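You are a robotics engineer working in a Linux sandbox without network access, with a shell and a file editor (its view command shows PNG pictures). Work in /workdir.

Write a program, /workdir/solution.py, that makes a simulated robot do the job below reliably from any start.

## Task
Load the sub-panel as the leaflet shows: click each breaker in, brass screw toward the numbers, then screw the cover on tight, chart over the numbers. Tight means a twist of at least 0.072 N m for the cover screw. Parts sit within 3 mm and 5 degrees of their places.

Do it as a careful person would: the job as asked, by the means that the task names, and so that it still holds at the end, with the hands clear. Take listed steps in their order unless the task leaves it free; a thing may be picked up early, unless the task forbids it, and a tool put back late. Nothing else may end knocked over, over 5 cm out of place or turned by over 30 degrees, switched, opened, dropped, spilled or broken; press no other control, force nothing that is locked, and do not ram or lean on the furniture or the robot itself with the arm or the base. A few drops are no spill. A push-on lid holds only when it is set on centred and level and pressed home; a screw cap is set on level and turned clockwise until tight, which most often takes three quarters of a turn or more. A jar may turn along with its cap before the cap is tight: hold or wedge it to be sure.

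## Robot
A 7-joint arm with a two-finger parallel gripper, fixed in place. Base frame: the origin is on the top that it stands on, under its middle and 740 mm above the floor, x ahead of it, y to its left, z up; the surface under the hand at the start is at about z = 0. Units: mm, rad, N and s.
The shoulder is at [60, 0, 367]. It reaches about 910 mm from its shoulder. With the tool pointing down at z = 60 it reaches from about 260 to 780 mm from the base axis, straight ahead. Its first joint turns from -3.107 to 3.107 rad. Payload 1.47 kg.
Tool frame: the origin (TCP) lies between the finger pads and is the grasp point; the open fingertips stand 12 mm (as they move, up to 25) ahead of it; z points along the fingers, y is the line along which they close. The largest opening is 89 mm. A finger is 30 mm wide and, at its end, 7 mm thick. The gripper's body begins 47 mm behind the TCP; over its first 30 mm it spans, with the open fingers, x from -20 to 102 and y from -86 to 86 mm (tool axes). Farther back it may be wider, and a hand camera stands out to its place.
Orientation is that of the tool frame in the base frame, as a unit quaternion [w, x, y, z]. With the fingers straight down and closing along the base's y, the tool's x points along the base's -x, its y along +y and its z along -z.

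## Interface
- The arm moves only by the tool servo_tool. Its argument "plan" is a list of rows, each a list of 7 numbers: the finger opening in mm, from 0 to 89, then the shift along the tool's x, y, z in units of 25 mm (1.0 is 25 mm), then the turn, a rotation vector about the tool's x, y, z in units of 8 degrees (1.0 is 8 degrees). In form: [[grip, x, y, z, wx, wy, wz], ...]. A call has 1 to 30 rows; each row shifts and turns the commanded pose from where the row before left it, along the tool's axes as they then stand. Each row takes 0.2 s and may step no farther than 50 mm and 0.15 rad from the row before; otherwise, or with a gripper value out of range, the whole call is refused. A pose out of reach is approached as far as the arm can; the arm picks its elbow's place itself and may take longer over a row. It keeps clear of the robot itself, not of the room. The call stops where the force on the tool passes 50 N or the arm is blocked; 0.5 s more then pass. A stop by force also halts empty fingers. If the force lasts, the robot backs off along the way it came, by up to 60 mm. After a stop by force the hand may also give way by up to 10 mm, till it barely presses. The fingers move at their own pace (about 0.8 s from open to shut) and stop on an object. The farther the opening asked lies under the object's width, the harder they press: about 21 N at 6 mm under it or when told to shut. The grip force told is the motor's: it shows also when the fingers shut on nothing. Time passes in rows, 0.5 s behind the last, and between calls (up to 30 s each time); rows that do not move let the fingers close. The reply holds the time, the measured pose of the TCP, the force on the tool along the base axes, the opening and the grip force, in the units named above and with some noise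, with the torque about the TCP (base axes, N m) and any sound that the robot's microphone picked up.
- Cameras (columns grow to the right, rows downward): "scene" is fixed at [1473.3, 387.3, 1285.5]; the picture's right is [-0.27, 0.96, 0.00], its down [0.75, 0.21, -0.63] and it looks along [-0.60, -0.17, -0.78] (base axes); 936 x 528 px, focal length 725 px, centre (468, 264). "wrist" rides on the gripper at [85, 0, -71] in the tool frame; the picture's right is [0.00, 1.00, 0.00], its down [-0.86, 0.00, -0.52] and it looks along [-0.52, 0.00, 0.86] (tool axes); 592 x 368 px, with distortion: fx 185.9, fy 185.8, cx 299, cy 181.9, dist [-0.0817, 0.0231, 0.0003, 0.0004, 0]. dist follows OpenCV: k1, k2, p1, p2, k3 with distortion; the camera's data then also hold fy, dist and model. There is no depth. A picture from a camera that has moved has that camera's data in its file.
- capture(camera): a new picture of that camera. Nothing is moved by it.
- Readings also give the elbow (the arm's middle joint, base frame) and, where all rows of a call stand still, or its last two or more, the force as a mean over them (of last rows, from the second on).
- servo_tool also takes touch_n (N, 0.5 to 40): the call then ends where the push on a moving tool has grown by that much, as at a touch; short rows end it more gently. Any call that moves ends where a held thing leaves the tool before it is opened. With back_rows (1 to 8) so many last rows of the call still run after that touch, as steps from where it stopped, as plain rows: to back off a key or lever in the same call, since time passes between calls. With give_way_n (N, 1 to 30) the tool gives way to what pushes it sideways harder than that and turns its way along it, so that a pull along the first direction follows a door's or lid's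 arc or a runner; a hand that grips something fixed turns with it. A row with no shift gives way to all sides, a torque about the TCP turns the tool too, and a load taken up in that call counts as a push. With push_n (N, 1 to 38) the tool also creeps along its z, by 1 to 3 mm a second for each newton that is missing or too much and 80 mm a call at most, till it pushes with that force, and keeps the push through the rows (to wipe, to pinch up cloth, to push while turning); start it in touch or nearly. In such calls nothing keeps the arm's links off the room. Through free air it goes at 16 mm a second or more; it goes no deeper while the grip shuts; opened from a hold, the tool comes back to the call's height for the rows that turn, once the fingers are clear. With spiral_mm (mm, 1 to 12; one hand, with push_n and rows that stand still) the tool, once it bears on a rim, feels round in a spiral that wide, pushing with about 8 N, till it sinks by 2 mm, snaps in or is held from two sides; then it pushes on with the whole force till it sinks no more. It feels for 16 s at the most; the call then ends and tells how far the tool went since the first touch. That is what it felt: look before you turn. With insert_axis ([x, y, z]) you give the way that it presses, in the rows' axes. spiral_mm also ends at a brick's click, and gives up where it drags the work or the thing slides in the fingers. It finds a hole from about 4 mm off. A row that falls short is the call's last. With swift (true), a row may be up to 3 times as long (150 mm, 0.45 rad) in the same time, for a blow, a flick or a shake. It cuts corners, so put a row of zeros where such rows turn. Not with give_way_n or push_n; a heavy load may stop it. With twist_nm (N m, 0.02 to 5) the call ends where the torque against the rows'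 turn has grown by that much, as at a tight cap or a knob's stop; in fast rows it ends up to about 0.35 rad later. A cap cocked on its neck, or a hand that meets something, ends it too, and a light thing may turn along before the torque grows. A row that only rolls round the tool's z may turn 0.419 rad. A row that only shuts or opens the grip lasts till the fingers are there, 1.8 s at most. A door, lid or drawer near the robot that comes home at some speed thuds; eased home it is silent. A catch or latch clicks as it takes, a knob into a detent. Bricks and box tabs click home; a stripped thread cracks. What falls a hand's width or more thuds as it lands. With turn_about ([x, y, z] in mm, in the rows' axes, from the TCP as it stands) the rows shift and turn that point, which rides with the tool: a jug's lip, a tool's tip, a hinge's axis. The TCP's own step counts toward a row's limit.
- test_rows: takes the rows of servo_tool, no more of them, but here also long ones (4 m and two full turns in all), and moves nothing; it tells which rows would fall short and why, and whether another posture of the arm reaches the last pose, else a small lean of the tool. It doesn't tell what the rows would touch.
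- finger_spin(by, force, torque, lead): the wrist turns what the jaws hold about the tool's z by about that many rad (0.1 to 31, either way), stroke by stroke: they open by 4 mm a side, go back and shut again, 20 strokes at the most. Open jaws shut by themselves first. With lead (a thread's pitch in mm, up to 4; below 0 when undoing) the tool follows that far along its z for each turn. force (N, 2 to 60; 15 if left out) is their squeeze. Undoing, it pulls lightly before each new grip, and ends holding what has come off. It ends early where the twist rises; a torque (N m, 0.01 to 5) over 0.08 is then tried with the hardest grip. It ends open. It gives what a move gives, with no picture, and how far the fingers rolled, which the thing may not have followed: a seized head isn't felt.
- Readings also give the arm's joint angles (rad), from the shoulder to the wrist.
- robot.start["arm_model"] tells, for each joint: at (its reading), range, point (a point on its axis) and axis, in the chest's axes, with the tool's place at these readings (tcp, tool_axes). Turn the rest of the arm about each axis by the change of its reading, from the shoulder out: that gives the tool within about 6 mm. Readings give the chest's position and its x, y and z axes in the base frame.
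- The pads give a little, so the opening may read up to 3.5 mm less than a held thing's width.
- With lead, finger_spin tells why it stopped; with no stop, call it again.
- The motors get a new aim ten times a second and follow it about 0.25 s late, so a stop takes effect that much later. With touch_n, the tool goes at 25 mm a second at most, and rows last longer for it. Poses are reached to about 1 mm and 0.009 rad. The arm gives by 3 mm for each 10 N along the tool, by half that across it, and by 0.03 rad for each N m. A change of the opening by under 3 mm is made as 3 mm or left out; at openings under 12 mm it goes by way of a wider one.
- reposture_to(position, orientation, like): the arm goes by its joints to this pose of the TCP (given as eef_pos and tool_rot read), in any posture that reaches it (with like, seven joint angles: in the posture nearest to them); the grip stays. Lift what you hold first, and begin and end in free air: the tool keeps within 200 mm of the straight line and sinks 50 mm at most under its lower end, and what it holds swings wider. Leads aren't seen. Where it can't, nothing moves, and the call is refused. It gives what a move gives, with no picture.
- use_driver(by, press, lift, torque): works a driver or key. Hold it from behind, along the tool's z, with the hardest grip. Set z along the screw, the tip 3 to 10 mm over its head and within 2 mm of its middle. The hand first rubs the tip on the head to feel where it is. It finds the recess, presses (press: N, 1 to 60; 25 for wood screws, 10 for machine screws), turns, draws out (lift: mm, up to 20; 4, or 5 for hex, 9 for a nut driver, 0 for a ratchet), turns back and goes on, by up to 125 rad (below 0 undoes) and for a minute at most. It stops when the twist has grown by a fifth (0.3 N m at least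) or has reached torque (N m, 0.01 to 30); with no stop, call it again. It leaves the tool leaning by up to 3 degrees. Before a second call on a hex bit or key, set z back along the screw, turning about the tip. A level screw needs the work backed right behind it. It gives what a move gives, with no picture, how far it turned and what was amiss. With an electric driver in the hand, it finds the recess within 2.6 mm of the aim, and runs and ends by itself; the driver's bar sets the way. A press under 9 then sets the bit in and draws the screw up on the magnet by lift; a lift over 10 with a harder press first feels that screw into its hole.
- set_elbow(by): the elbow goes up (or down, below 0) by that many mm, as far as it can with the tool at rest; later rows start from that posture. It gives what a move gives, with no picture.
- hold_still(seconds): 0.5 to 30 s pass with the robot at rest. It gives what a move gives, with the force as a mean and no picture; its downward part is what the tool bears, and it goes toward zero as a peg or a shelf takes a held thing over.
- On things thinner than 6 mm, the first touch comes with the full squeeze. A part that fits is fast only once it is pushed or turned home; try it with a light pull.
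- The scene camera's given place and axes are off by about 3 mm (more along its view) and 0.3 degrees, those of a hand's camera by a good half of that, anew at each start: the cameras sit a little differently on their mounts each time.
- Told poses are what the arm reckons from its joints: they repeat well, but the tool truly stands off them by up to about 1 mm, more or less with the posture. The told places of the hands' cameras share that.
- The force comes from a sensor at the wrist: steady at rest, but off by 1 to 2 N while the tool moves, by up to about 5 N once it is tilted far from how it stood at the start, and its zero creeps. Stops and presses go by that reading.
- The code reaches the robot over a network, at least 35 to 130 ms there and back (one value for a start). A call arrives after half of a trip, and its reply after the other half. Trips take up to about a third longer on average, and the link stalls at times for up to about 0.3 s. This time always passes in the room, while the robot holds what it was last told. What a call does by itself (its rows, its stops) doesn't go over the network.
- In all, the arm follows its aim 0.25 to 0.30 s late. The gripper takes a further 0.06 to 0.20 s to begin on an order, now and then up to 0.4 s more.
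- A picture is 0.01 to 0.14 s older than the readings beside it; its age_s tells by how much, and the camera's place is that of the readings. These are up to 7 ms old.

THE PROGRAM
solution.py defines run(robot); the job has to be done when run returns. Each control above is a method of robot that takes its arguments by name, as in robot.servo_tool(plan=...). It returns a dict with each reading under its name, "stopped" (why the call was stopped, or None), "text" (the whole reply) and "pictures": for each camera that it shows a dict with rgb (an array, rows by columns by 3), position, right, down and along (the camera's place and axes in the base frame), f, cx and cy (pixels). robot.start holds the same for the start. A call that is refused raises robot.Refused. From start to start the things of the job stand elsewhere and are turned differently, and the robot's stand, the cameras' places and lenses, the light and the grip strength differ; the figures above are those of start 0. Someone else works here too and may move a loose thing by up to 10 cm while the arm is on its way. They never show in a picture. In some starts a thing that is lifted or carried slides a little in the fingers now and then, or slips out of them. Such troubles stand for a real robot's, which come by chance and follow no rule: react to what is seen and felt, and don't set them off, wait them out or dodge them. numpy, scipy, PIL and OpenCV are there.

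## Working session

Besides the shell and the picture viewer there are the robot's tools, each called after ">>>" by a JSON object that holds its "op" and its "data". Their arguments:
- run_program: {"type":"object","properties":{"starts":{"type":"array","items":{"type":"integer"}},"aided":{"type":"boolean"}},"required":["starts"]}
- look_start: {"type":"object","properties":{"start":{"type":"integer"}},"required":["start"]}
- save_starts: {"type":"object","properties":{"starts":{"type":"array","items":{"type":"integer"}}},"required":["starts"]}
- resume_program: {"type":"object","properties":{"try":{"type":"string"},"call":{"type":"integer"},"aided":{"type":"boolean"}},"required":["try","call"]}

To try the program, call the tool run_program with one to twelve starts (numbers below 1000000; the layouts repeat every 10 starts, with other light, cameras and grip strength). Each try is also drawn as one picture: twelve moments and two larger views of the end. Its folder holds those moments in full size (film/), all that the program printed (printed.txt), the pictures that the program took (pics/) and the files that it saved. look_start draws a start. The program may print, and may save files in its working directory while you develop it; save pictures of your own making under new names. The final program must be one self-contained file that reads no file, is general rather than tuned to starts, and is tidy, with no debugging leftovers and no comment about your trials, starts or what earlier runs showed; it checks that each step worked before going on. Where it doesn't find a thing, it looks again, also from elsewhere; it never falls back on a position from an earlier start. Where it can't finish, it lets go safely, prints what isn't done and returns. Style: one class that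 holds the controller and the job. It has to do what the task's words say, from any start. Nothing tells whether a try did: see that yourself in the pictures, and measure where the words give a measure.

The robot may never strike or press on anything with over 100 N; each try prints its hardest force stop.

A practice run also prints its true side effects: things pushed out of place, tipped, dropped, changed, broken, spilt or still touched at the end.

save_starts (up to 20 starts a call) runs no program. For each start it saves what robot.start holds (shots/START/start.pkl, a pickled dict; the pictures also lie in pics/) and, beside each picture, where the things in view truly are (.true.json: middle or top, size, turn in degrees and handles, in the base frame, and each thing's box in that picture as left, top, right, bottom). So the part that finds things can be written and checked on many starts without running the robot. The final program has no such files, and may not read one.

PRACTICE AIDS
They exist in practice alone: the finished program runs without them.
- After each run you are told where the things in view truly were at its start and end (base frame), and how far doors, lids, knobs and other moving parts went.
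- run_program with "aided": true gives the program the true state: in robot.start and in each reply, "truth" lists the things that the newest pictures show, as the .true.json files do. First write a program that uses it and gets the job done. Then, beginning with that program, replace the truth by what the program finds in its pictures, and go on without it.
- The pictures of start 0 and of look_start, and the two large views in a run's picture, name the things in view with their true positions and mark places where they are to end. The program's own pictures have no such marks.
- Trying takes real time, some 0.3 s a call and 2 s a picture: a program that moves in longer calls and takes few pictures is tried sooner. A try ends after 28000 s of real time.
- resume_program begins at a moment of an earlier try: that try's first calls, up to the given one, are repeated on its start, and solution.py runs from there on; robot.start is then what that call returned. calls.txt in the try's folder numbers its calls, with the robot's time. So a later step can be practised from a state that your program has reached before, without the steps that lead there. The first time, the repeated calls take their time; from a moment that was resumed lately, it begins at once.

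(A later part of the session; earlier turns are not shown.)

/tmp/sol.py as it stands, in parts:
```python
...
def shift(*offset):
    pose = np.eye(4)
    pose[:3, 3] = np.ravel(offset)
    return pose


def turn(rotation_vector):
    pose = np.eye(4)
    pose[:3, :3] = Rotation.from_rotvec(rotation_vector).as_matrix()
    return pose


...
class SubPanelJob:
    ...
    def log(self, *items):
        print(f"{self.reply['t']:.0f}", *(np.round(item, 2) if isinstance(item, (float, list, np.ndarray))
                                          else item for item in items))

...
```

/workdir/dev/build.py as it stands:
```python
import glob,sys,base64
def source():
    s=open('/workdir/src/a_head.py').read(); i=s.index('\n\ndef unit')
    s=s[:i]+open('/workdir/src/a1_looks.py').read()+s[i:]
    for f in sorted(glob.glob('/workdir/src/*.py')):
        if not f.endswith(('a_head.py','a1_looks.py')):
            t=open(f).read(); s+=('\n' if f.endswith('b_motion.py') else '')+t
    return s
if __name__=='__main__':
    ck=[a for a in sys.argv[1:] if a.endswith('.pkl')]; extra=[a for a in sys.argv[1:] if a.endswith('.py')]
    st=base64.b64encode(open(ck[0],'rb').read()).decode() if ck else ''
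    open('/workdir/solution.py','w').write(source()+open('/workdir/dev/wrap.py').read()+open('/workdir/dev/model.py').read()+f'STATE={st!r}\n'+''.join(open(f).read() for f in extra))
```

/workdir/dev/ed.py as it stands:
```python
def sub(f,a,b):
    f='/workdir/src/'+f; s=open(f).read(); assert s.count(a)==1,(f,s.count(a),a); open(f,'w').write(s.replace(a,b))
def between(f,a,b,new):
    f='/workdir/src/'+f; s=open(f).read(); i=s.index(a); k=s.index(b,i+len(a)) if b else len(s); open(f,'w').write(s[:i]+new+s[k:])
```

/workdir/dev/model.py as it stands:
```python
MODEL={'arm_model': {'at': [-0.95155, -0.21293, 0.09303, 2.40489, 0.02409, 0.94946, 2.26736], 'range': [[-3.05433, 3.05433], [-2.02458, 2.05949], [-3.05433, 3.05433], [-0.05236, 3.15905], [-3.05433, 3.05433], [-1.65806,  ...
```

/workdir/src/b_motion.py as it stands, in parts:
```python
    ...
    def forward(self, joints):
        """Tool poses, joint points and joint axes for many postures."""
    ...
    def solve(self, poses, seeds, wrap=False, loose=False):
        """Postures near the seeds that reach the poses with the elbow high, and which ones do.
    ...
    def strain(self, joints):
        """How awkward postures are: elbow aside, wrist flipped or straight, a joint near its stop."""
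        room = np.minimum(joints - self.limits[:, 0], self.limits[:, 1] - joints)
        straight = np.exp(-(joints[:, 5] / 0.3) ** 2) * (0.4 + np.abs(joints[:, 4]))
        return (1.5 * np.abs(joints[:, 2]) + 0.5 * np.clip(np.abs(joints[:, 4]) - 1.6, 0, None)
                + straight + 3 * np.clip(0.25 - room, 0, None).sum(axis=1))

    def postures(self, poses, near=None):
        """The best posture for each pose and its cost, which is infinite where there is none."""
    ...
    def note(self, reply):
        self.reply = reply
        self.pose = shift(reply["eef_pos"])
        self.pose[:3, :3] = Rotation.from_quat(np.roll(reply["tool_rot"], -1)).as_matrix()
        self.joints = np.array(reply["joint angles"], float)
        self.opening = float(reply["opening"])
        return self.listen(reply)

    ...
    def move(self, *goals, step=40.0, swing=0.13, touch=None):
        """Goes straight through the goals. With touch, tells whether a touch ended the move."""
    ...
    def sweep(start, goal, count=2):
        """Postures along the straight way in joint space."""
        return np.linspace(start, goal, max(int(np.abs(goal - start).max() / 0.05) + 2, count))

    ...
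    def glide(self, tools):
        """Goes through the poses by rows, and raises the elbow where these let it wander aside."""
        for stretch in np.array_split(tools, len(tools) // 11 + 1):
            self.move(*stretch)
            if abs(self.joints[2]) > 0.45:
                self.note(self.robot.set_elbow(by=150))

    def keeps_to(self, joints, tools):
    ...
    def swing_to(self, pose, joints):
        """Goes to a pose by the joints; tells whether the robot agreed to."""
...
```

>>> {"op": "resume_program", "data": {"try": "054_start129", "call": 287, "aided": true}}

```text
start 129: the program ran to its end; ended at 653 s after 121 calls; force stops 0; side effects: none; picture: runs/055_start129/film.png
truly, at the start (base frame, mm): grey sub-panel middle [534.0, 88.0, 33.0], turned 45.0 degrees; sub-panel cover middle [795.0, 377.0, 26.0], turned 123.0 degrees; twenty amp breaker middle [278.0, -340.0, 12.0], turned -122.0 degrees; ground fault breaker middle [128.0, -190.0, 12.0], turned -123.0 degrees; ground fault breaker middle [518.0, -191.0, 12.0], turned 81.0 degrees; fifteen amp breaker middle [305.0, -200.0, 12.0], turned -133.0 degrees; twenty amp breaker middle [298.0, -41.0, 12.0], turned -81.0 degrees; fifteen amp breaker middle [339.0, 128.0, 12.0], turned -48.0 degrees; ground fault breaker middle [195.0, 42.0, 12.0], turned -98.0 degrees; fifteen amp breaker middle [452.0, 252.0, 12.0], turned 133.0 degrees; twenty amp breaker middle [431.0, -264.0, 12.0], turned 112.0 degrees; fifteen amp breaker middle [398.0, -104.0, 12.0], turned 147.0 degrees; cover screw middle [391.0, -201.0, 4.0], turned 32.0 degrees; cover screw middle [220.0, -209.0, 4.0], turned -87.0 degrees; leaflet middle [311.0, 388.0, 133.0], turned 42.0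 degrees
truly, at the end (base frame, mm): grey sub-panel middle [534.0, 89.0, 33.0], turned 45.0 degrees; sub-panel cover middle [795.0, 377.0, 26.0], turned 123.0 degrees; twenty amp breaker middle [453.0, 8.0, 53.0], turned 45.0 degrees; ground fault breaker middle [489.0, 44.0, 53.0], turned 45.0 degrees; ground fault breaker middle [471.0, 26.0, 53.0], turned 45.0 degrees; fifteen amp breaker middle [507.0, 62.0, 53.0], turned 45.0 degrees; twenty amp breaker middle [298.0, -41.0, 12.0], turned -81.0 degrees; fifteen amp breaker middle [543.0, 97.0, 53.0], turned 45.0 degrees; ground fault breaker middle [561.0, 115.0, 53.0], turned 45.0 degrees; fifteen amp breaker middle [452.0, 252.0, 12.0], turned 133.0 degrees; twenty amp breaker middle [525.0, 80.0, 53.0], turned 45.0 degrees; fifteen amp breaker middle [398.0, -104.0, 12.0], turned 147.0 degrees; cross screwdriver middle [659.0, -26.0, 15.0], turned 53.0 degrees; leaflet middle [311.0, 388.0, 133.0], turned 42.0 degrees
filled 7 calls 408
```

```bash
cd /workdir/runs/055_start129; grep "carry\|SETB\|set " log.txt | cut -c1-150; grep -B1 -A1 set_elbow trace.txt | sed 's/ft_force.*opening/ op/' | cut -c1-200 | head -40
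```

```text
293 t478 set upright 60.0 42 [401.3  203.94]
300 t490 carry False 80.0 35 130.0 0.01 227.66
324 t524 carry True 20.0 65 0.0 0.34 184.02
345 t557 set lying 90.0 46.5 [277.47 130.59]
351 t567 carry True 20.0 16 0.0 0.61 57.34
363 t581 set upright 60.0 42 [513.5  338.84]
369 t593 carry True 20.0 41 0.0 0.0 122.85
390 t625 carry True 20.0 51 0.0 0.61 179.0
303 servo_tool {'plan': (5, [-47.3, -46.4, -48.1], 0.0)} t=495.5 eef_pos=[392.6, 189.2, 227.8]  op=41.9 q [-0.78  0.37  0.61  2.88 -1.18 -0.86  3.  ]
304 set_elbow {'by': 150} t=496.4 eef_pos=[392.9, 189.2, 227.7]  op=41.9 q [-0.78  0.37  0.61  2.88 -1.17 -0.86  3.  ]
305 servo_tool {'plan': (9, [112.4, 0.2, 65.3], 0.0)} t=498.8 eef_pos=[393.3, 189.3, 97.7]  op=41.9 q [-0.57  0.98  0.38  2.74 -0.91 -0.98  2.4 ]
--
352 servo_tool {'plan': (8, [-41.0, 127.4, -34.1], 0.0)} t=568.9 eef_pos=[330.4, 127.4, 57.4]  op=47.2 q [-0.36  0.45  0.55  2.52  0.18  0.64 -2.59]
353 set_elbow {'by': 150} t=570.0 eef_pos=[330.6, 127.3, 57.2]  op=47.2 q [-0.13  0.41  0.35  2.51  0.34  0.67 -2.71]
354 hold_still {'seconds': 0.5} t=571.1 eef_pos=[330.6, 127.4, 57.3]  op=47.2 q [-0.13  0.41  0.35  2.51  0.34  0.67 -2.71]
--
393 servo_tool {'plan': (8, [64.0, -36.7, -33.1], 0.0)} t=632.4 eef_pos=[567.6, 118.1, 178.8]  op=41.9 q [ 0.81  0.44 -0.62  2.01  0.36  0.8   2.34]
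394 set_elbow {'by': 150} t=633.5 eef_pos=[567.4, 117.8, 178.7]  op=41.9 q [ 0.66  0.4  -0.45  2.02  0.25  0.77  2.41]
395 hold_still {'seconds': 0.5} t=634.6 eef_pos=[567.4, 117.8, 178.6]  op=41.9 q [ 0.66  0.4  -0.46  2.02  0.25  0.77  2.41]
```

```bash
cd /workdir/runs; sed -n 882,886p 054_start126/trace.txt | sed 's/ft_force.*opening/ op/' | cut -c1-200; grep -A1 -B3 "^88[0-9] .*carry" 054_start126/log.txt | cut -c1-160
cd /workdir/dev; cat > x5.py <<'EOF'

def experiment(j):
    j.move(shift(Z * max(370 - j.pose[2, 3], 0)) @ j.aim)
    for a, b in (([0.34, 0.69, 0.03, 2.0, 0.75, 0.86, 0.58], [1.84, 1.57, -1.26, 2.14, -0.63, -0.59, 2.05]),):
        ends = j.forward(np.array([a, b]))[0]
        ends = shift(0, -250, 200) @ ends
        qa = j.solve(ends[:1], np.array([a]))[0][0]
        qb = j.postures(ends[1], qa)[0][0]
        j.log('plan', qa, qb)
        tools = j.forward(j.sweep(qa, qb))[0]
        for go in (lambda t: j.move(*t), j.glide):
            j.swing_to(ends[0], qa)
            go(tools[(len(tools) - 1) % 2::2])
            j.log('end', j.joints)
EOF
python3 build.py x5.py
```

```text
882 servo_tool {'plan': (2, [0.0, -0.1, -20.0], 0.0)} t=1414.6 eef_pos=[318.6, -389.6, 46.1]  op=8.6 q [-0.97  0.56 -0.01  2.23  0.02  0.34  1.03]
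883 servo_tool {'plan': (30, [-53.8, -254.7, 93.3], 0.0)} t=1421.2 eef_pos=[582.4, -99.3, 115.0]  op=8.6 q [-1.48  1.3   1.07  1.9  -0.01  0.76 -1.17]
884 servo_tool {'plan': (7, [49.2, 34.6, 65.7], 0.0)} t=1423.3 eef_pos=[658.5, -52.9, 122.9]  op=8.6 q [-1.38  1.74  1.25  1.64 -0.14  0.81 -1.83]
885 servo_tool {'plan': (3, [-21.2, -0.0, 3.5], 0.0)} t=1424.6 eef_pos=[658.5, -52.7, 100.9]  op=8.6 q [-1.36  1.78  1.23  1.6  -0.14  0.82 -1.87]
886 servo_tool {'plan': (1, [-0.5, 0.8, -0.3], 0.0)} t=1425.4 eef_pos=[658.8, -54.0, 101.1]  op=8.6 q [-1.36  1.78  1.23  1.6  -0.15  0.82 -1.88]
868 t1392 screw 0.95 [ 323.  -382.5] 65.88
871 t1399 screw 0.93 [ 323.  -381.5] 63.53
880 t1412 felt 0.8
882 t1415 carry True 20.0 74 0.0 0.34 121.98
884 t1423 insert [ 0.41  0.9  -0.16] [-1.38  1.74  1.25  1.64 -0.14  0.81 -1.83] 8.6
```

>>> {"op": "run_program", "data": {"starts": [9], "aided": true}}

```text
start 9: the program ran to its end; ended at 18 s after 6 calls; force stops 0; side effects: none; picture: runs/056_start9/film.png
truly, at the start (base frame, mm): grey sub-panel middle [534.0, 88.0, 33.0], turned 45.0 degrees; sub-panel cover middle [795.0, 377.0, 26.0], turned 123.0 degrees; twenty amp breaker middle [278.0, -340.0, 12.0], turned -122.0 degrees; ground fault breaker middle [128.0, -190.0, 12.0], turned -123.0 degrees; ground fault breaker middle [518.0, -191.0, 12.0], turned 81.0 degrees; fifteen amp breaker middle [305.0, -200.0, 12.0], turned -133.0 degrees; twenty amp breaker middle [298.0, -41.0, 12.0], turned -81.0 degrees; fifteen amp breaker middle [339.0, 128.0, 12.0], turned -48.0 degrees; ground fault breaker middle [195.0, 42.0, 12.0], turned -98.0 degrees; fifteen amp breaker middle [452.0, 252.0, 12.0], turned 133.0 degrees; twenty amp breaker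 middle [431.0, -264.0, 12.0], turned 112.0 degrees; fifteen amp breaker middle [398.0, -104.0, 12.0], turned 147.0 degrees; cover screw middle [391.0, -201.0, 4.0], turned 32.0 degrees; cover screw middle [220.0, -209.0, 4.0], turned -87.0 degrees; leaflet middle [311.0, 388.0, 133.0], turned 42.0 degrees; cross screwdriver middle [659.0, -26.0, 15.0], turned 53.0 degrees
truly, at the end (base frame, mm): grey sub-panel middle [534.0, 88.0, 33.0], turned 45.0 degrees; sub-panel cover middle [795.0, 377.0, 26.0], turned 123.0 degrees; twenty amp breaker middle [278.0, -340.0, 12.0], turned -122.0 degrees; ground fault breaker middle [128.0, -190.0, 12.0], turned -123.0 degrees; ground fault breaker middle [518.0, -191.0, 12.0], turned 81.0 degrees; fifteen amp breaker middle [305.0, -200.0, 12.0], turned -133.0 degrees; twenty amp breaker middle [298.0, -41.0, 12.0], turned -81.0 degrees; fifteen amp breaker middle [339.0, 128.0, 12.0], turned -48.0 degrees; ground fault breaker middle [195.0, 42.0, 12.0], turned -98.0 degrees; fifteen amp breaker middle [452.0, 252.0, 12.0], turned 133.0 degrees; twenty amp breaker middle [431.0, -264.0, 12.0], turned 112.0 degrees; fifteen amp breaker middle [398.0, -104.0, 12.0], turned 147.0 degrees; cover screw middle [391.0, -201.0, 4.0], turned 32.0 degrees; cover screw middle [220.0, -209.0, 4.0], turned -87.0 degrees; cross screwdriver middle [659.0, -26.0, 15.0], turned 53.0 degrees; leaflet middle [311.0, 388.0, 133.0], turned 42.0 degrees
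filled 0 calls 6
```

```bash
cd /workdir/runs/056_start9; cat log.txt | cut -c1-200; sed 's/ft_force.*opening/ op/' trace.txt | cut -c1-170
```

```text
1 t1 plan [-0.19  0.21 -0.    2.04  0.35  1.42  0.49] [ 0.3   0.01  0.    2.82  0.16 -0.62 -0.15]
3 t10 end [ 0.31  0.01 -0.01  2.82  0.16 -0.61 -0.16]
6 t18 end [ 0.23  0.01  0.07  2.82  0.17 -0.61 -0.16]
6 t18 END 4.15 0.42
1 servo_tool {'plan': (2, [0.0, 0.0, -71.9], 88.7)} t=1.0 eef_pos=[449.7, 108.6, 370.2]  op=88.7 q [ 1.55 -0.59 -1.04  2.14 -0.51  1.35 -2.43]
2 reposture_to {} t=5.0 eef_pos=[446.3, 3.6, 246.3]  op=88.7 q [-0.16  0.21 -0.04  2.04  0.35  1.42  0.49] like [-0.19  0.21 -0.    2.04  0.35  1.42  0.49] to [446.   4. 
3 servo_tool {'plan': (21, [113.2, -153.6, -19.7], 88.7)} t=9.8 eef_pos=[522.6, 109.6, 269.5]  op=88.7 q [ 0.31  0.01 -0.01  2.82  0.16 -0.61 -0.16]
4 reposture_to {} t=13.0 eef_pos=[446.3, 3.2, 246.9]  op=88.7 q [-0.14  0.21 -0.06  2.04  0.36  1.42  0.48] like [-0.19  0.21 -0.    2.04  0.35  1.42  0.49] to [446.   4.
5 servo_tool {'plan': (11, [72.1, -66.8, 46.7], 88.7)} t=15.8 eef_pos=[527.1, 31.8, 188.0]  op=88.7 q [0.   0.11 0.05 2.44 0.25 0.37 0.16]
6 servo_tool {'plan': (10, [41.0, -86.8, -66.4], 88.7)} t=18.4 eef_pos=[522.7, 109.0, 268.7]  op=88.7 q [ 0.23  0.01  0.07  2.82  0.17 -0.61 -0.16]
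```

```bash
cd /workdir/dev; cat > x5.py <<'EOF'

def experiment(j):
    for a, b, off in (([0.34, 0.69, 0.03, 2.0, 0.75, 0.86, 0.58], [1.84, 1.57, -1.26, 2.14, -0.63, -0.59, 2.05], turn(-Z * 1.0) @ shift(0, 0, 110)),
                      ([-0.97, 0.56, -0.01, 2.23, 0.02, 0.34, 1.03], [-1.38, 1.74, 1.25, 1.64, -0.14, 0.81, -1.83], shift(0, 0, 110))):
        ends = off @ j.forward(np.array([a, b]))[0]
        qa = j.solve(ends[:1], np.array([a]))[0][0]
        seeds = np.array([[qa[0] + .5, .8, 0, 1.8, r, 0.9, t] for r in (-2.8, -1.5, 0, 1.5, 2.8) for t in (-2.5, -1, 1, 2.5)])
        qs, ok = j.solve(np.repeat(ends[1:], len(seeds), 0), seeds, wrap=True)
        ok &= qs[:, 5] > 0.3
        qb = qs[ok][np.argmin(j.strain(qs[ok]))]
        j.log('plan', qa, qb)
        tools = j.forward(j.sweep(qa, qb))[0]
        j.log('low', tools[:, 2, 3].min())
        tools[:, 2, 3] = np.linspace(tools[0, 2, 3], tools[-1, 2, 3], len(tools))
        for go in (lambda t: j.move(*t), j.glide):
            j.move(shift(Z * 100) @ j.aim)
            j.swing_to(ends[0], qa)
            try: go(tools[(len(tools) - 1) % 2::2])
            except Setback as e: j.log(e)
            j.log('end', j.joints)
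EOF
python3 build.py x5.py
```

```text
(no output)
```

>>> {"op": "run_program", "data": {"starts": [9], "aided": true}}

```text
start 9: the program ran to its end; ended at 56 s after 22 calls; force stops 0; side effects: none; picture: runs/057_start9/film.png
truly, at the start (base frame, mm): grey sub-panel middle [534.0, 88.0, 33.0], turned 45.0 degrees; sub-panel cover middle [795.0, 377.0, 26.0], turned 123.0 degrees; twenty amp breaker middle [278.0, -340.0, 12.0], turned -122.0 degrees; ground fault breaker middle [128.0, -190.0, 12.0], turned -123.0 degrees; ground fault breaker middle [518.0, -191.0, 12.0], turned 81.0 degrees; fifteen amp breaker middle [305.0, -200.0, 12.0], turned -133.0 degrees; twenty amp breaker middle [298.0, -41.0, 12.0], turned -81.0 degrees; fifteen amp breaker middle [339.0, 128.0, 12.0], turned -48.0 degrees; ground fault breaker middle [195.0, 42.0, 12.0], turned -98.0 degrees; fifteen amp breaker middle [452.0, 252.0, 12.0], turned 133.0 degrees; twenty amp breaker middle [431.0, -264.0, 12.0], turned 112.0 degrees; fifteen amp breaker middle [398.0, -104.0, 12.0], turned 147.0 degrees; cover screw middle [391.0, -201.0, 4.0], turned 32.0 degrees; cover screw middle [220.0, -209.0, 4.0], turned -87.0 degrees; leaflet middle [311.0, 388.0, 133.0], turned 42.0 degrees; cross screwdriver middle [659.0, -26.0, 15.0], turned 53.0 degrees
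truly, at the end (base frame, mm): grey sub-panel middle [534.0, 88.0, 33.0], turned 45.0 degrees; sub-panel cover middle [795.0, 377.0, 26.0], turned 123.0 degrees; twenty amp breaker middle [278.0, -340.0, 12.0], turned -122.0 degrees; ground fault breaker middle [128.0, -190.0, 12.0], turned -123.0 degrees; ground fault breaker middle [518.0, -191.0, 12.0], turned 81.0 degrees; fifteen amp breaker middle [305.0, -200.0, 12.0], turned -133.0 degrees; twenty amp breaker middle [298.0, -41.0, 12.0], turned -81.0 degrees; fifteen amp breaker middle [339.0, 128.0, 12.0], turned -48.0 degrees; ground fault breaker middle [195.0, 42.0, 12.0], turned -98.0 degrees; fifteen amp breaker middle [452.0, 252.0, 12.0], turned 133.0 degrees; twenty amp breaker middle [431.0, -264.0, 12.0], turned 112.0 degrees; fifteen amp breaker middle [398.0, -104.0, 12.0], turned 147.0 degrees; cover screw middle [391.0, -201.0, 4.0], turned 32.0 degrees; cover screw middle [220.0, -209.0, 4.0], turned -87.0 degrees; cross screwdriver middle [659.0, -26.0, 15.0], turned 53.0 degrees
filled 0 calls 22
```

```bash
cd /workdir/runs/057_start9; cat log.txt | cut -c1-200; sed 's/ft_force.*opening=[0-9.]*//; s/servo_tool {.plan.: (\([0-9]*\)[^}]*}/rows \1/; s/like.*//' trace.txt | cut -c1-130
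```

```text
0 t0 plan [-0.77  0.45 -0.    2.    0.59  1.1   0.67] [-0.39  0.39  0.    2.16 -2.25  0.44  2.47]
0 t0 low 131.56
3 t12 end [ 0.02  0.44 -0.44  2.12 -2.29  0.32  2.64]
9 t25 end [ 0.03  0.44 -0.44  2.12 -2.3   0.31  2.65]
9 t25 plan [-0.98  0.27 -0.    2.25  0.    0.61  1.04] [-0.5   0.76  0.    1.68  1.41  1.49 -2.43]
9 t25 low 137.05
13 t38 end [-1.27  1.14  1.06  1.75  0.62  0.91 -2.13]
22 t56 end [-0.78  0.79  0.38  1.69  1.22  1.3  -2.4 ]
22 t56 END 12.85 0.45
1 rows 3 t=1.2 eef_pos=[449.6, 109.3, 398.2]  q [ 1.55 -0.58 -1.01  2.07 -0.49  1.42 -2.44]
2 reposture_to {} t=5.5 eef_pos=[454.6, -238.7, 156.5]  q [-0.75  0.45 -0.02  2.    0.6   1.11  0.67] 
3 rows 29 t=11.9 eef_pos=[583.9, -246.6, 178.4]  q [ 0.02  0.44 -0.44  2.12 -2.29  0.32  2.64]
4 rows 3 t=13.2 eef_pos=[584.2, -246.7, 279.0]  q [ 0.11  0.19 -0.57  2.18 -1.88  0.24  2.11]
5 reposture_to {} t=16.8 eef_pos=[454.9, -237.9, 157.0]  q [-0.76  0.45 -0.01  2.    0.6   1.11  0.67] 
6 rows 10 t=19.4 eef_pos=[404.0, -321.5, 164.3]  q [-0.43  0.38 -0.23  2.05 -0.24  0.92  1.18]
7 rows 10 t=22.0 eef_pos=[501.7, -347.1, 172.0]  q [-0.06  0.46 -0.5   2.12 -1.17  0.48  1.84]
8 set_elbow {'by': 150} t=22.9 eef_pos=[501.6, -347.1, 171.9]  q [-0.06  0.46 -0.5   2.12 -1.17  0.48  1.84]
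9 rows 9 t=25.3 eef_pos=[584.3, -246.2, 179.2]  q [ 0.03  0.44 -0.44  2.12 -2.3   0.31  2.65]
10 rows 3 t=26.5 eef_pos=[583.8, -246.8, 278.9]  q [ 0.12  0.19 -0.58  2.18 -1.87  0.24  2.1 ]
11 reposture_to {} t=29.4 eef_pos=[321.2, -391.1, 157.0]  q [-0.96  0.27 -0.02  2.25  0.02  0.61  1.03] 
12 rows 30 t=36.1 eef_pos=[606.9, -112.0, 221.6]  q [-1.28  0.83  0.87  1.84  0.65  0.99 -1.54]
13 rows 6 t=38.1 eef_pos=[660.3, -54.6, 234.9]  q [-1.27  1.14  1.06  1.75  0.62  0.91 -2.13]
14 rows 3 t=39.3 eef_pos=[659.8, -54.9, 334.5]  q [-1.34  0.97  1.17  1.78  0.68  0.95 -1.99]
15 reposture_to {} t=43.5 eef_pos=[321.1, -390.3, 157.3]  q [-0.98  0.27  0.    2.25  0.    0.61  1.04] 
16 rows 9 t=45.8 eef_pos=[389.3, -328.6, 175.4]  q [-1.07  0.31  0.2   2.11  0.22  0.88  0.33]
17 rows 9 t=48.2 eef_pos=[481.2, -238.5, 194.3]  q [-1.2   0.44  0.49  1.99  0.45  1.04 -0.44]
18 set_elbow {'by': 150} t=49.1 eef_pos=[481.3, -238.5, 194.3]  q [-1.2   0.44  0.49  1.98  0.45  1.04 -0.44]
19 rows 9 t=51.5 eef_pos=[576.8, -143.1, 215.2]  q [-1.28  0.7   0.79  1.88  0.61  1.02 -1.25]
20 set_elbow {'by': 150} t=52.6 eef_pos=[576.6, -142.7, 214.8]  q [-1.07  0.61  0.53  1.87  0.79  1.11 -1.36]
21 rows 9 t=55.0 eef_pos=[660.9, -56.2, 235.5]  q [-1.09  0.95  0.79  1.72  0.93  1.07 -2.29]
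22 set_elbow {'by': 150} t=56.2 eef_pos=[659.9, -55.2, 234.8]  q [-0.78  0.79  0.38  1.69  1.22  1.3  -2.4 ]
```

```bash
cd /workdir/dev; cat > e1.py <<'EOF'
from ed import *
sub('b_motion.py', """            if abs(self.joints[2]) > 0.45:
                self.note(self.robot.set_elbow(by=150))
""", """            if abs(self.joints[2]) > 0.5:
                with suppress(self.robot.Refused):
                    self.note(self.robot.set_elbow(by=150))
""")
EOF
python3 e1.py; python3 final.py /tmp/final_try.py; python3 build.py
```

```text
unused names []
2024 lines
```

>>> {"op": "run_program", "data": {"starts": [130,131,132,133,134,135,136,137,138,139], "aided": true}}

```text
start 130: the program ran to its end; ended at 1881 s after 1035 calls; force stops 0; side effects: none; picture: runs/058_start130/film.png
truly, at the start (base frame, mm): grey sub-panel middle [605.0, 89.0, 33.0], turned 45.0 degrees; sub-panel cover middle [741.0, 437.0, 29.0], turned 119.0 degrees; twenty amp breaker middle [294.0, -316.0, 12.0], turned -46.0 degrees; ground fault breaker middle [362.0, -12.0, 12.0], turned 56.0 degrees; ground fault breaker middle [339.0, 141.0, 12.0], turned 40.0 degrees; fifteen amp breaker middle [460.0, 206.0, 12.0], turned 157.0 degrees; twenty amp breaker middle [530.0, -163.0, 12.0], turned 58.0 degrees; fifteen amp breaker middle [357.0, -209.0, 12.0], turned -41.0 degrees; ground fault breaker middle [185.0, -74.0, 37.0], turned -30.0 degrees; fifteen amp breaker middle [268.0, 62.0, 12.0], turned 53.0 degrees; twenty amp breaker middle [463.0, -264.0, 12.0], turned 166.0 degrees; fifteen amp breaker middle [343.0, -111.0, 37.0], turned 43.0 degrees; cover screw middle [436.0, -345.0, 4.0], turned -75.0 degrees; cover screw middle [408.0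, 82.0, 4.0], turned 0.0 degrees; cross screwdriver middle [727.0, -30.0, 15.0], turned 51.0 degrees
truly, at the end (base frame, mm): grey sub-panel middle [605.0, 89.0, 33.0], turned 45.0 degrees; sub-panel cover middle [605.0, 89.0, 79.0], turned 45.0 degrees; twenty amp breaker middle [668.0, 151.0, 53.0], turned 45.0 degrees; ground fault breaker middle [560.0, 44.0, 53.0], turned 45.0 degrees; ground fault breaker middle [632.0, 115.0, 53.0], turned 45.0 degrees; fifteen amp breaker middle [650.0, 133.0, 53.0], turned 45.0 degrees; twenty amp breaker middle [596.0, 80.0, 53.0], turned 45.0 degrees; fifteen amp breaker middle [614.0, 98.0, 53.0], turned 45.0 degrees; ground fault breaker middle [542.0, 26.0, 53.0], turned 45.0 degrees; fifteen amp breaker middle [686.0, 169.0, 53.0], turned 45.0 degrees; twenty amp breaker middle [524.0, 8.0, 53.0], turned 45.0 degrees; fifteen amp breaker middle [578.0, 62.0, 53.0], turned 45.0 degrees; cover screw middle [670.0, 23.0, 63.0], turned -146.0 degrees
The sub-panel is loaded and its cover is screwed on tight.
filled 10 calls 1035

start 131: the program ran to its end; ended at 1839 s after 1066 calls; force stops 0; side effects: none; picture: runs/058_start131/film.png
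truly, at the start (base frame, mm): grey sub-panel middle [576.0, 122.0, 33.0], turned 45.0 degrees; sub-panel cover middle [741.0, 464.0, 29.0], turned 154.0 degrees; twenty amp breaker middle [301.0, -309.0, 12.0], turned 114.0 degrees; ground fault breaker middle [335.0, 136.0, 12.0], turned -14.0 degrees; ground fault breaker middle [459.0, -141.0, 12.0], turned -6.0 degrees; fifteen amp breaker middle [295.0, 29.0, 12.0], turned -134.0 degrees; twenty amp breaker middle [294.0, -142.0, 12.0], turned -121.0 degrees; fifteen amp breaker middle [501.0, -211.0, 12.0], turned -21.0 degrees; ground fault breaker middle [379.0, -45.0, 12.0], turned 98.0 degrees; fifteen amp breaker middle [407.0, 221.0, 12.0], turned -42.0 degrees; twenty amp breaker middle [434.0, -279.0, 12.0], turned 157.0 degrees; fifteen amp breaker middle [207.0, -191.0, 12.0], turned -160.0 degrees; cover screw middle [260.0, -248.0, 4.0], turned -46.0 degrees; cross screwdriver middle [661.0, -36.0, 15.0], turned 42.0 degrees
truly, at the end (base frame, mm): grey sub-panel middle [576.0, 122.0, 33.0], turned 45.0 degrees; sub-panel cover middle [575.0, 122.0, 79.0], turned 45.0 degrees; twenty amp breaker middle [495.0, 42.0, 53.0], turned 45.0 degrees; ground fault breaker middle [603.0, 149.0, 53.0], turned 45.0 degrees; ground fault breaker middle [531.0, 78.0, 53.0], turned 45.0 degrees; fifteen amp breaker middle [549.0, 95.0, 53.0], turned 45.0 degrees; twenty amp breaker middle [567.0, 113.0, 53.0], turned 45.0 degrees; fifteen amp breaker middle [621.0, 167.0, 53.0], turned 45.0 degrees; ground fault breaker middle [513.0, 60.0, 53.0], turned 45.0 degrees; fifteen amp breaker middle [657.0, 203.0, 53.0], turned 45.0 degrees; twenty amp breaker middle [639.0, 185.0, 53.0], turned 45.0 degrees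; fifteen amp breaker middle [585.0, 131.0, 53.0], turned 45.0 degrees; cover screw middle [641.0, 57.0, 63.0], turned -164.0 degrees
The sub-panel is loaded and its cover is screwed on tight.
filled 10 calls 1065

start 132: the program ran to its end; ended at 1756 s after 1009 calls; force stops 0; side effects: none; picture: runs/058_start132/film.png
truly, at the start (base frame, mm): grey sub-panel middle [534.0, -184.0, 33.0], turned 95.0 degrees; sub-panel cover middle [895.0, -140.0, 26.0], turned -66.0 degrees; twenty amp breaker middle [3.0, -406.0, 12.0], turned 94.0 degrees; ground fault breaker middle [131.0, -453.0, 12.0], turned -86.0 degrees; ground fault breaker middle [331.0, -164.0, 12.0], turned -37.0 degrees; fifteen amp breaker middle [201.0, -141.0, 37.0], turned 0.0 degrees; twenty amp breaker middle [196.0, -43.0, 12.0], turned 3.0 degrees; fifteen amp breaker middle [217.0, -337.0, 12.0], turned 174.0 degrees; ground fault breaker middle [211.0, -234.0, 12.0], turned 177.0 degrees; fifteen amp breaker middle [331.0, -282.0, 12.0], turned 125.0 degrees; twenty amp breaker middle [107.0, -329.0, 37.0], turned 91.0 degrees; fifteen amp breaker middle [295.0, -401.0, 12.0], turned 2.0 degrees; cover screw middle [76.0, -205.0, 4.0], turned -54.0 degrees; cover screw middle [29.0, -321.0, 4.0], turned 131.0 degrees; cross screwdriver middle [473.0, -404.0, 15.0], turned 7.0 degrees
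truly, at the end (base frame, mm): grey sub-panel middle [534.0, -184.0, 33.0], turned 95.0 degrees; sub-panel cover middle [534.0, -183.0, 79.0], turned 95.0 degrees; twenty amp breaker middle [535.0, -197.0, 53.0], turned 95.0 degrees; ground fault breaker middle [540.0, -247.0, 53.0], turned 95.0 degrees; ground fault breaker middle [531.0, -146.0, 53.0], turned 95.0 degrees; fifteen amp breaker middle [538.0, -222.0, 53.0], turned 95.0 degrees; twenty amp breaker middle [526.0, -95.0, 53.0], turned 95.0 degrees; fifteen amp breaker middle [529.0, -121.0, 53.0], turned 95.0 degrees; ground fault breaker middle [542.0, -272.0, 53.0], turned 95.0 degrees; fifteen amp breaker middle [524.0, -70.0, 53.0], turned 95.0 degrees; twenty amp breaker middle [544.0, -298.0, 53.0], turned 95.0 degrees; fifteen amp breaker middle [533.0, -171.0, 53.0], turned 95.0 degrees; cover screw middle [626.0, -176.0, 63.0], turned 61.0 degrees; cross screwdriver middle [473.0, -404.0, 15.0], turned 8.0 degrees
The sub-panel is loaded and its cover is screwed on tight.
filled 10 calls 1007

start 133: the program ran to its end; ended at 1738 s after 945 calls; force stops 0; side effects: none; picture: runs/058_start133/film.png
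truly, at the start (base frame, mm): grey sub-panel middle [605.0, 18.0, 33.0], turned 45.0 degrees; sub-panel cover middle [812.0, 269.0, 29.0], turned -58.0 degrees; twenty amp breaker middle [510.0, -275.0, 12.0], turned -71.0 degrees; ground fault breaker middle [326.0, -431.0, 12.0], turned -120.0 degrees; ground fault breaker middle [354.0, -70.0, 12.0], turned -60.0 degrees; fifteen amp breaker middle [216.0, -258.0, 37.0], turned 130.0 degrees; twenty amp breaker middle [440.0, 138.0, 12.0], turned 77.0 degrees; fifteen amp breaker middle [288.0, -316.0, 12.0], turned -51.0 degrees; ground fault breaker middle [444.0, -152.0, 12.0], turned -24.0 degrees; fifteen amp breaker middle [339.0, 62.0, 12.0], turned 105.0 degrees; twenty amp breaker middle [450.0, -382.0, 12.0], turned -84.0 degrees; fifteen amp breaker middle [326.0, -214.0, 12.0], turned -38.0 degrees; cover screw middle [359.0, -275.0, 4.0], turned 46.0 degrees; cover screw middle [397.0, 4.0, 4.0], turned -72.0 degrees; leaflet middle [319.0, 293.0, 133.0], turned 46.0 degrees
truly, at the end (base frame, mm): grey sub-panel middle [605.0, 18.0, 33.0], turned 45.0 degrees; sub-panel cover middle [604.0, 18.0, 79.0], turned 45.0 degrees; twenty amp breaker middle [524.0, -63.0, 53.0], turned 45.0 degrees; ground fault breaker middle [542.0, -45.0, 53.0], turned 45.0 degrees; ground fault breaker middle [560.0, -27.0, 53.0], turned 45.0 degrees; fifteen amp breaker middle [578.0, -9.0, 53.0], turned 45.0 degrees; twenty amp breaker middle [668.0, 81.0, 53.0], turned 45.0 degrees; fifteen amp breaker middle [650.0, 63.0, 53.0], turned 45.0 degrees; ground fault breaker middle [632.0, 45.0, 53.0], turned 45.0 degrees; fifteen amp breaker middle [614.0, 27.0, 53.0], turned 45.0 degrees; twenty amp breaker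 middle [596.0, 9.0, 53.0], turned 45.0 degrees; fifteen amp breaker middle [686.0, 98.0, 53.0], turned 45.0 degrees; cover screw middle [670.0, -47.0, 63.0], turned -148.0 degrees
The sub-panel is loaded and its cover is screwed on tight.
filled 10 calls 945

start 134: the program ran to its end; ended at 1995 s after 1100 calls; force stops 0; side effects: none; picture: runs/058_start134/film.png
truly, at the start (base frame, mm): grey sub-panel middle [573.0, 119.0, 33.0], turned 44.0 degrees; sub-panel cover middle [756.0, 476.0, 29.0], turned 44.0 degrees; twenty amp breaker middle [357.0, -172.0, 12.0], turned -21.0 degrees; ground fault breaker middle [260.0, 35.0, 12.0], turned -55.0 degrees; ground fault breaker middle [213.0, -181.0, 12.0], turned 135.0 degrees; fifteen amp breaker middle [545.0, -181.0, 12.0], turned 171.0 degrees; twenty amp breaker middle [465.0, -92.0, 12.0], turned -134.0 degrees; fifteen amp breaker middle [437.0, -143.0, 37.0], turned 43.0 degrees; ground fault breaker middle [472.0, 278.0, 12.0], turned 179.0 degrees; fifteen amp breaker middle [380.0, -20.0, 12.0], turned -93.0 degrees; twenty amp breaker middle [256.0, -293.0, 12.0], turned 67.0 degrees; fifteen amp breaker middle [295.0, -83.0, 12.0], turned -115.0 degrees; cover screw middle [320.0, -161.0, 4.0], turned 163.0 degrees; cover screw middle [323.0, 156.0, 4.0], turned -24.0 degrees; leaflet middle [347.0, 430.0, 133.0], turned 50.0 degrees
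truly, at the end (base frame, mm): grey sub-panel middle [574.0, 119.0, 33.0], turned 44.0 degrees; sub-panel cover middle [573.0, 119.0, 79.0], turned 44.0 degrees; twenty amp breaker middle [638.0, 181.0, 53.0], turned 44.0 degrees; ground fault breaker middle [528.0, 75.0, 53.0], turned 44.0 degrees; ground fault breaker middle [509.0, 58.0, 53.0], turned 43.0 degrees; fifteen amp breaker middle [583.0, 128.0, 53.0], turned 44.0 degrees; twenty amp breaker middle [565.0, 110.0, 53.0], turned 44.0 degrees; fifteen amp breaker middle [546.0, 93.0, 53.0], turned 44.0 degrees; ground fault breaker middle [601.0, 145.0, 53.0], turned 44.0 degrees; fifteen amp breaker middle [657.0, 198.0, 53.0], turned 44.0 degrees; twenty amp breaker middle [491.0, 40.0, 53.0], turned 44.0 degrees; fifteen amp breaker middle [620.0, 163.0, 53.0], turned 44.0 degrees; cover screw middle [637.0, 53.0, 63.0], turned -123.0 degrees
The sub-panel is loaded and its cover is screwed on tight.
filled 10 calls 1099

start 135: the program ran to its end; ended at 1839 s after 1004 calls; force stops 0; side effects: none; picture: runs/058_start135/film.png
truly, at the start (base frame, mm): grey sub-panel middle [605.0, 18.0, 33.0], turned 45.0 degrees; sub-panel cover middle [749.0, 326.0, 29.0], turned -46.0 degrees; twenty amp breaker middle [352.0, -429.0, 12.0], turned -29.0 degrees; ground fault breaker middle [348.0, -80.0, 12.0], turned 35.0 degrees; ground fault breaker middle [523.0, -220.0, 12.0], turned -58.0 degrees; fifteen amp breaker middle [365.0, 57.0, 12.0], turned -159.0 degrees; twenty amp breaker middle [473.0, -348.0, 12.0], turned -48.0 degrees; fifteen amp breaker middle [281.0, -356.0, 12.0], turned 49.0 degrees; ground fault breaker middle [564.0, 250.0, 12.0], turned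 46.0 degrees; fifteen amp breaker middle [489.0, 187.0, 12.0], turned 54.0 degrees; twenty amp breaker middle [429.0, -272.0, 12.0], turned 132.0 degrees; fifteen amp breaker middle [349.0, -241.0, 12.0], turned 121.0 degrees; cover screw middle [413.0, 87.0, 4.0], turned -174.0 degrees; cross screwdriver middle [682.0, -121.0, 15.0], turned 38.0 degrees
truly, at the end (base frame, mm): grey sub-panel middle [605.0, 18.0, 33.0], turned 45.0 degrees; sub-panel cover middle [605.0, 18.0, 79.0], turned 45.0 degrees; twenty amp breaker middle [524.0, -63.0, 53.0], turned 45.0 degrees; ground fault breaker middle [542.0, -45.0, 53.0], turned 45.0 degrees; ground fault breaker middle [632.0, 45.0, 53.0], turned 45.0 degrees; fifteen amp breaker middle [686.0, 99.0, 53.0], turned 45.0 degrees; twenty amp breaker middle [596.0, 9.0, 53.0], turned 45.0 degrees; fifteen amp breaker middle [578.0, -9.0, 53.0], turned 45.0 degrees; ground fault breaker middle [560.0, -27.0, 53.0], turned 45.0 degrees; fifteen amp breaker middle [614.0, 27.0, 53.0], turned 45.0 degrees; twenty amp breaker middle [668.0, 81.0, 53.0], turned 45.0 degrees; fifteen amp breaker middle [650.0, 63.0, 53.0], turned 45.0 degrees; cover screw middle [670.0, -47.0, 63.0], turned 176.0 degrees; cross screwdriver middle [682.0, -119.0, 15.0], turned 38.0 degrees
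The sub-panel is loaded and its cover is screwed on tight.
filled 10 calls 1004

start 136: the program ran to its end; ended at 2095 s after 1159 calls; force stops 0; side effects: none; picture: runs/058_start136/film.png
truly, at the start (base frame, mm): grey sub-panel middle [603.0, 31.0, 33.0], turned 43.0 degrees; sub-panel cover middle [792.0, 365.0, 29.0], turned 153.0 degrees; twenty amp breaker middle [512.0, -278.0, 12.0], turned 16.0 degrees; ground fault breaker middle [246.0, -252.0, 12.0], turned 144.0 degrees; ground fault breaker middle [477.0, -163.0, 37.0], turned 119.0 degrees; fifteen amp breaker middle [338.0, 26.0, 12.0], turned 94.0 degrees; twenty amp breaker middle [349.0, -464.0, 12.0], turned 53.0 degrees; fifteen amp breaker middle [417.0, -108.0, 12.0], turned 35.0 degrees; ground fault breaker middle [503.0, 195.0, 12.0], turned -75.0 degrees; fifteen amp breaker middle [217.0, -49.0, 12.0], turned -95.0 degrees; twenty amp breaker middle [444.0, -358.0, 12.0], turned -11.0 degrees; fifteen amp breaker middle [390.0, -231.0, 12.0], turned 121.0 degrees
truly, at the end (base frame, mm): grey sub-panel middle [603.0, 31.0, 33.0], turned 43.0 degrees; sub-panel cover middle [603.0, 31.0, 79.0], turned 43.0 degrees; twenty amp breaker middle [668.0, 92.0, 53.0], turned 43.0 degrees; ground fault breaker middle [557.0, -12.0, 53.0], turned 43.0 degrees; ground fault breaker middle [538.0, -29.0, 53.0], turned 43.0 degrees; fifteen amp breaker middle [650.0, 75.0, 53.0], turned 43.0 degrees; twenty amp breaker middle [594.0, 23.0, 53.0], turned 43.0 degrees; fifteen amp breaker middle [613.0, 40.0, 53.0], turned 43.0 degrees; ground fault breaker middle [631.0, 57.0, 53.0], turned 43.0 degrees; fifteen amp breaker middle [687.0, 109.0, 53.0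], turned 43.0 degrees; twenty amp breaker middle [520.0, -47.0, 53.0], turned 43.0 degrees; fifteen amp breaker middle [575.0, 5.0, 53.0], turned 43.0 degrees; cover screw middle [666.0, -36.0, 63.0], turned -146.0 degrees
The sub-panel is loaded and its cover is screwed on tight.
filled 10 calls 1159

start 137: the program ran to its end; ended at 1874 s after 1014 calls; force stops 0; side effects: none; picture: runs/058_start137/film.png
truly, at the start (base frame, mm): grey sub-panel middle [600.0, 30.0, 33.0], turned 42.0 degrees; sub-panel cover middle [833.0, 232.0, 29.0], turned 131.0 degrees; twenty amp breaker middle [439.0, -351.0, 12.0], turned 99.0 degrees; ground fault breaker middle [294.0, -276.0, 37.0], turned 50.0 degrees; ground fault breaker middle [547.0, -203.0, 37.0], turned 52.0 degrees; fifteen amp breaker middle [442.0, -145.0, 12.0], turned 36.0 degrees; twenty amp breaker middle [279.0, 20.0, 12.0], turned 52.0 degrees; fifteen amp breaker middle [472.0, -249.0, 37.0], turned 43.0 degrees; ground fault breaker middle [531.0, 241.0, 12.0], turned -11.0 degrees; fifteen amp breaker middle [263.0, -323.0, 12.0], turned 52.0 degrees; twenty amp breaker middle [538.0, -301.0, 12.0], turned 13.0 degrees; fifteen amp breaker middle [346.0, -197.0, 12.0], turned -85.0 degrees; cover screw middle [413.0, 58.0, 4.0], turned -159.0 degrees; cover screw middle [333.0, -363.0, 4.0], turned -164.0 degrees
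truly, at the end (base frame, mm): grey sub-panel middle [601.0, 30.0, 33.0], turned 42.0 degrees; sub-panel cover middle [601.0, 30.0, 79.0], turned 42.0 degrees; twenty amp breaker middle [516.0, -47.0, 53.0], turned 42.0 degrees; ground fault breaker middle [554.0, -13.0, 53.0], turned 42.0 degrees; ground fault breaker middle [535.0, -30.0, 53.0], turned 42.0 degrees; fifteen amp breaker middle [685.0, 107.0, 53.0], turned 42.0 degrees; twenty amp breaker middle [667.0, 90.0, 53.0], turned 42.0 degrees; fifteen amp breaker middle [573.0, 4.0, 53.0], turned 42.0 degrees; ground fault breaker middle [629.0, 55.0, 53.0], turned 42.0 degrees; fifteen amp breaker middle [610.0, 38.0, 53.0], turned 42.0 degrees; twenty amp breaker middle [592.0, 21.0, 53.0], turned 42.0 degrees; fifteen amp breaker middle [648.0, 73.0, 53.0], turned 42.0 degrees; cover screw middle [663.0, -38.0, 63.0], turned -142.0 degrees; cross screwdriver middle [674.0, -111.0, 15.0], turned 43.0 degrees
The sub-panel is loaded and its cover is screwed on tight.
filled 10 calls 1013

start 138: the program ran to its end; ended at 1914 s after 1063 calls; force stops 0; side effects: none; picture: runs/058_start138/film.png
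truly, at the start (base frame, mm): grey sub-panel middle [614.0, 119.0, 33.0], turned -44.0 degrees; sub-panel cover middle [817.0, 369.0, 28.0], turned -69.0 degrees; twenty amp breaker middle [360.0, -431.0, 12.0], turned 105.0 degrees; ground fault breaker middle [576.0, -258.0, 12.0], turned -72.0 degrees; ground fault breaker middle [343.0, -240.0, 12.0], turned -86.0 degrees; fifteen amp breaker middle [292.0, -51.0, 37.0], turned 24.0 degrees; twenty amp breaker middle [447.0, -358.0, 12.0], turned 43.0 degrees; fifteen amp breaker middle [511.0, -253.0, 12.0], turned 107.0 degrees; ground fault breaker middle [248.0, -330.0, 12.0], turned -123.0 degrees; fifteen amp breaker middle [425.0, -138.0, 12.0], turned 16.0 degrees; twenty amp breaker middle [568.0, -82.0, 12.0], turned -42.0 degrees; fifteen amp breaker middle [474.0, 6.0, 12.0], turned 76.0 degrees; cover screw middle [345.0, 104.0, 4.0], turned -150.0 degrees; cover screw middle [532.0, -163.0, 3.0], turned 178.0 degrees; cross screwdriver middle [700.0, -100.0, 15.0], turned 41.0 degrees
truly, at the end (base frame, mm): grey sub-panel middle [615.0, 119.0, 33.0], turned -44.0 degrees; sub-panel cover middle [615.0, 119.0, 79.0], turned -44.0 degrees; twenty amp breaker middle [606.0, 128.0, 53.0], turned -44.0 degrees; ground fault breaker middle [642.0, 92.0, 53.0], turned -43.0 degrees; ground fault breaker middle [551.0, 180.0, 53.0], turned -44.0 degrees; fifteen amp breaker middle [588.0, 145.0, 53.0], turned -43.0 degrees; twenty amp breaker middle [532.0, 198.0, 53.0], turned -44.0 degrees; fifteen amp breaker middle [661.0, 75.0, 53.0], turned -43.0 degrees; ground fault breaker middle [569.0, 162.0, 53.0], turned -44.0 degrees; fifteen amp breaker middle [697.0, 39.0, 53.0], turned -44.0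 degrees; twenty amp breaker middle [679.0, 57.0, 53.0], turned -43.0 degrees; fifteen amp breaker middle [624.0, 110.0, 53.0], turned -43.0 degrees; cover screw middle [678.0, 185.0, 63.0], turned 88.0 degrees
The sub-panel is loaded and its cover is screwed on tight.
filled 10 calls 1063

start 139: the program ran to its end; ended at 1925 s after 1109 calls; force stops 1, the hardest at 50 N; side effects: none; picture: runs/058_start139/film.png
truly, at the start (base frame, mm): grey sub-panel middle [534.0, 88.0, 33.0], turned 45.0 degrees; sub-panel cover middle [795.0, 377.0, 26.0], turned 123.0 degrees; twenty amp breaker middle [278.0, -340.0, 12.0], turned -122.0 degrees; ground fault breaker middle [128.0, -190.0, 12.0], turned -123.0 degrees; ground fault breaker middle [518.0, -191.0, 12.0], turned 81.0 degrees; fifteen amp breaker middle [305.0, -200.0, 12.0], turned -133.0 degrees; twenty amp breaker middle [298.0, -41.0, 12.0], turned -81.0 degrees; fifteen amp breaker middle [339.0, 128.0, 12.0], turned -48.0 degrees; ground fault breaker middle [195.0, 42.0, 12.0], turned -98.0 degrees; fifteen amp breaker middle [452.0, 252.0, 12.0], turned 133.0 degrees; twenty amp breaker middle [431.0, -264.0, 12.0], turned 112.0 degrees; fifteen amp breaker middle [398.0, -104.0, 12.0], turned 147.0 degrees; cover screw middle [391.0, -201.0, 4.0], turned 32.0 degrees; cross screwdriver middle [659.0, -26.0, 15.0], turned 53.0 degrees; leaflet middle [311.0, 388.0, 133.0], turned 42.0 degrees
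truly, at the end (base frame, mm): grey sub-panel middle [534.0, 89.0, 33.0], turned 45.0 degrees; sub-panel cover middle [534.0, 89.0, 79.0], turned 45.0 degrees; twenty amp breaker middle [453.0, 8.0, 53.0], turned 45.0 degrees; ground fault breaker middle [489.0, 44.0, 53.0], turned 45.0 degrees; ground fault breaker middle [471.0, 26.0, 53.0], turned 45.0 degrees; fifteen amp breaker middle [507.0, 62.0, 53.0], turned 45.0 degrees; twenty amp breaker middle [597.0, 152.0, 53.0], turned 45.0 degrees; fifteen amp breaker middle [543.0, 98.0, 53.0], turned 45.0 degrees; ground fault breaker middle [561.0, 116.0, 53.0], turned 45.0 degrees; fifteen amp breaker middle [579.0, 134.0, 53.0], turned 45.0 degrees; twenty amp breaker middle [525.0, 80.0, 53.0], turned 45.0 degrees; fifteen amp breaker middle [615.0, 169.0, 53.0], turned 45.0 degrees; cover screw middle [599.0, 24.0, 63.0], turned -132.0 degrees
The sub-panel is loaded and its cover is screwed on tight.
filled 10 calls 1109
```

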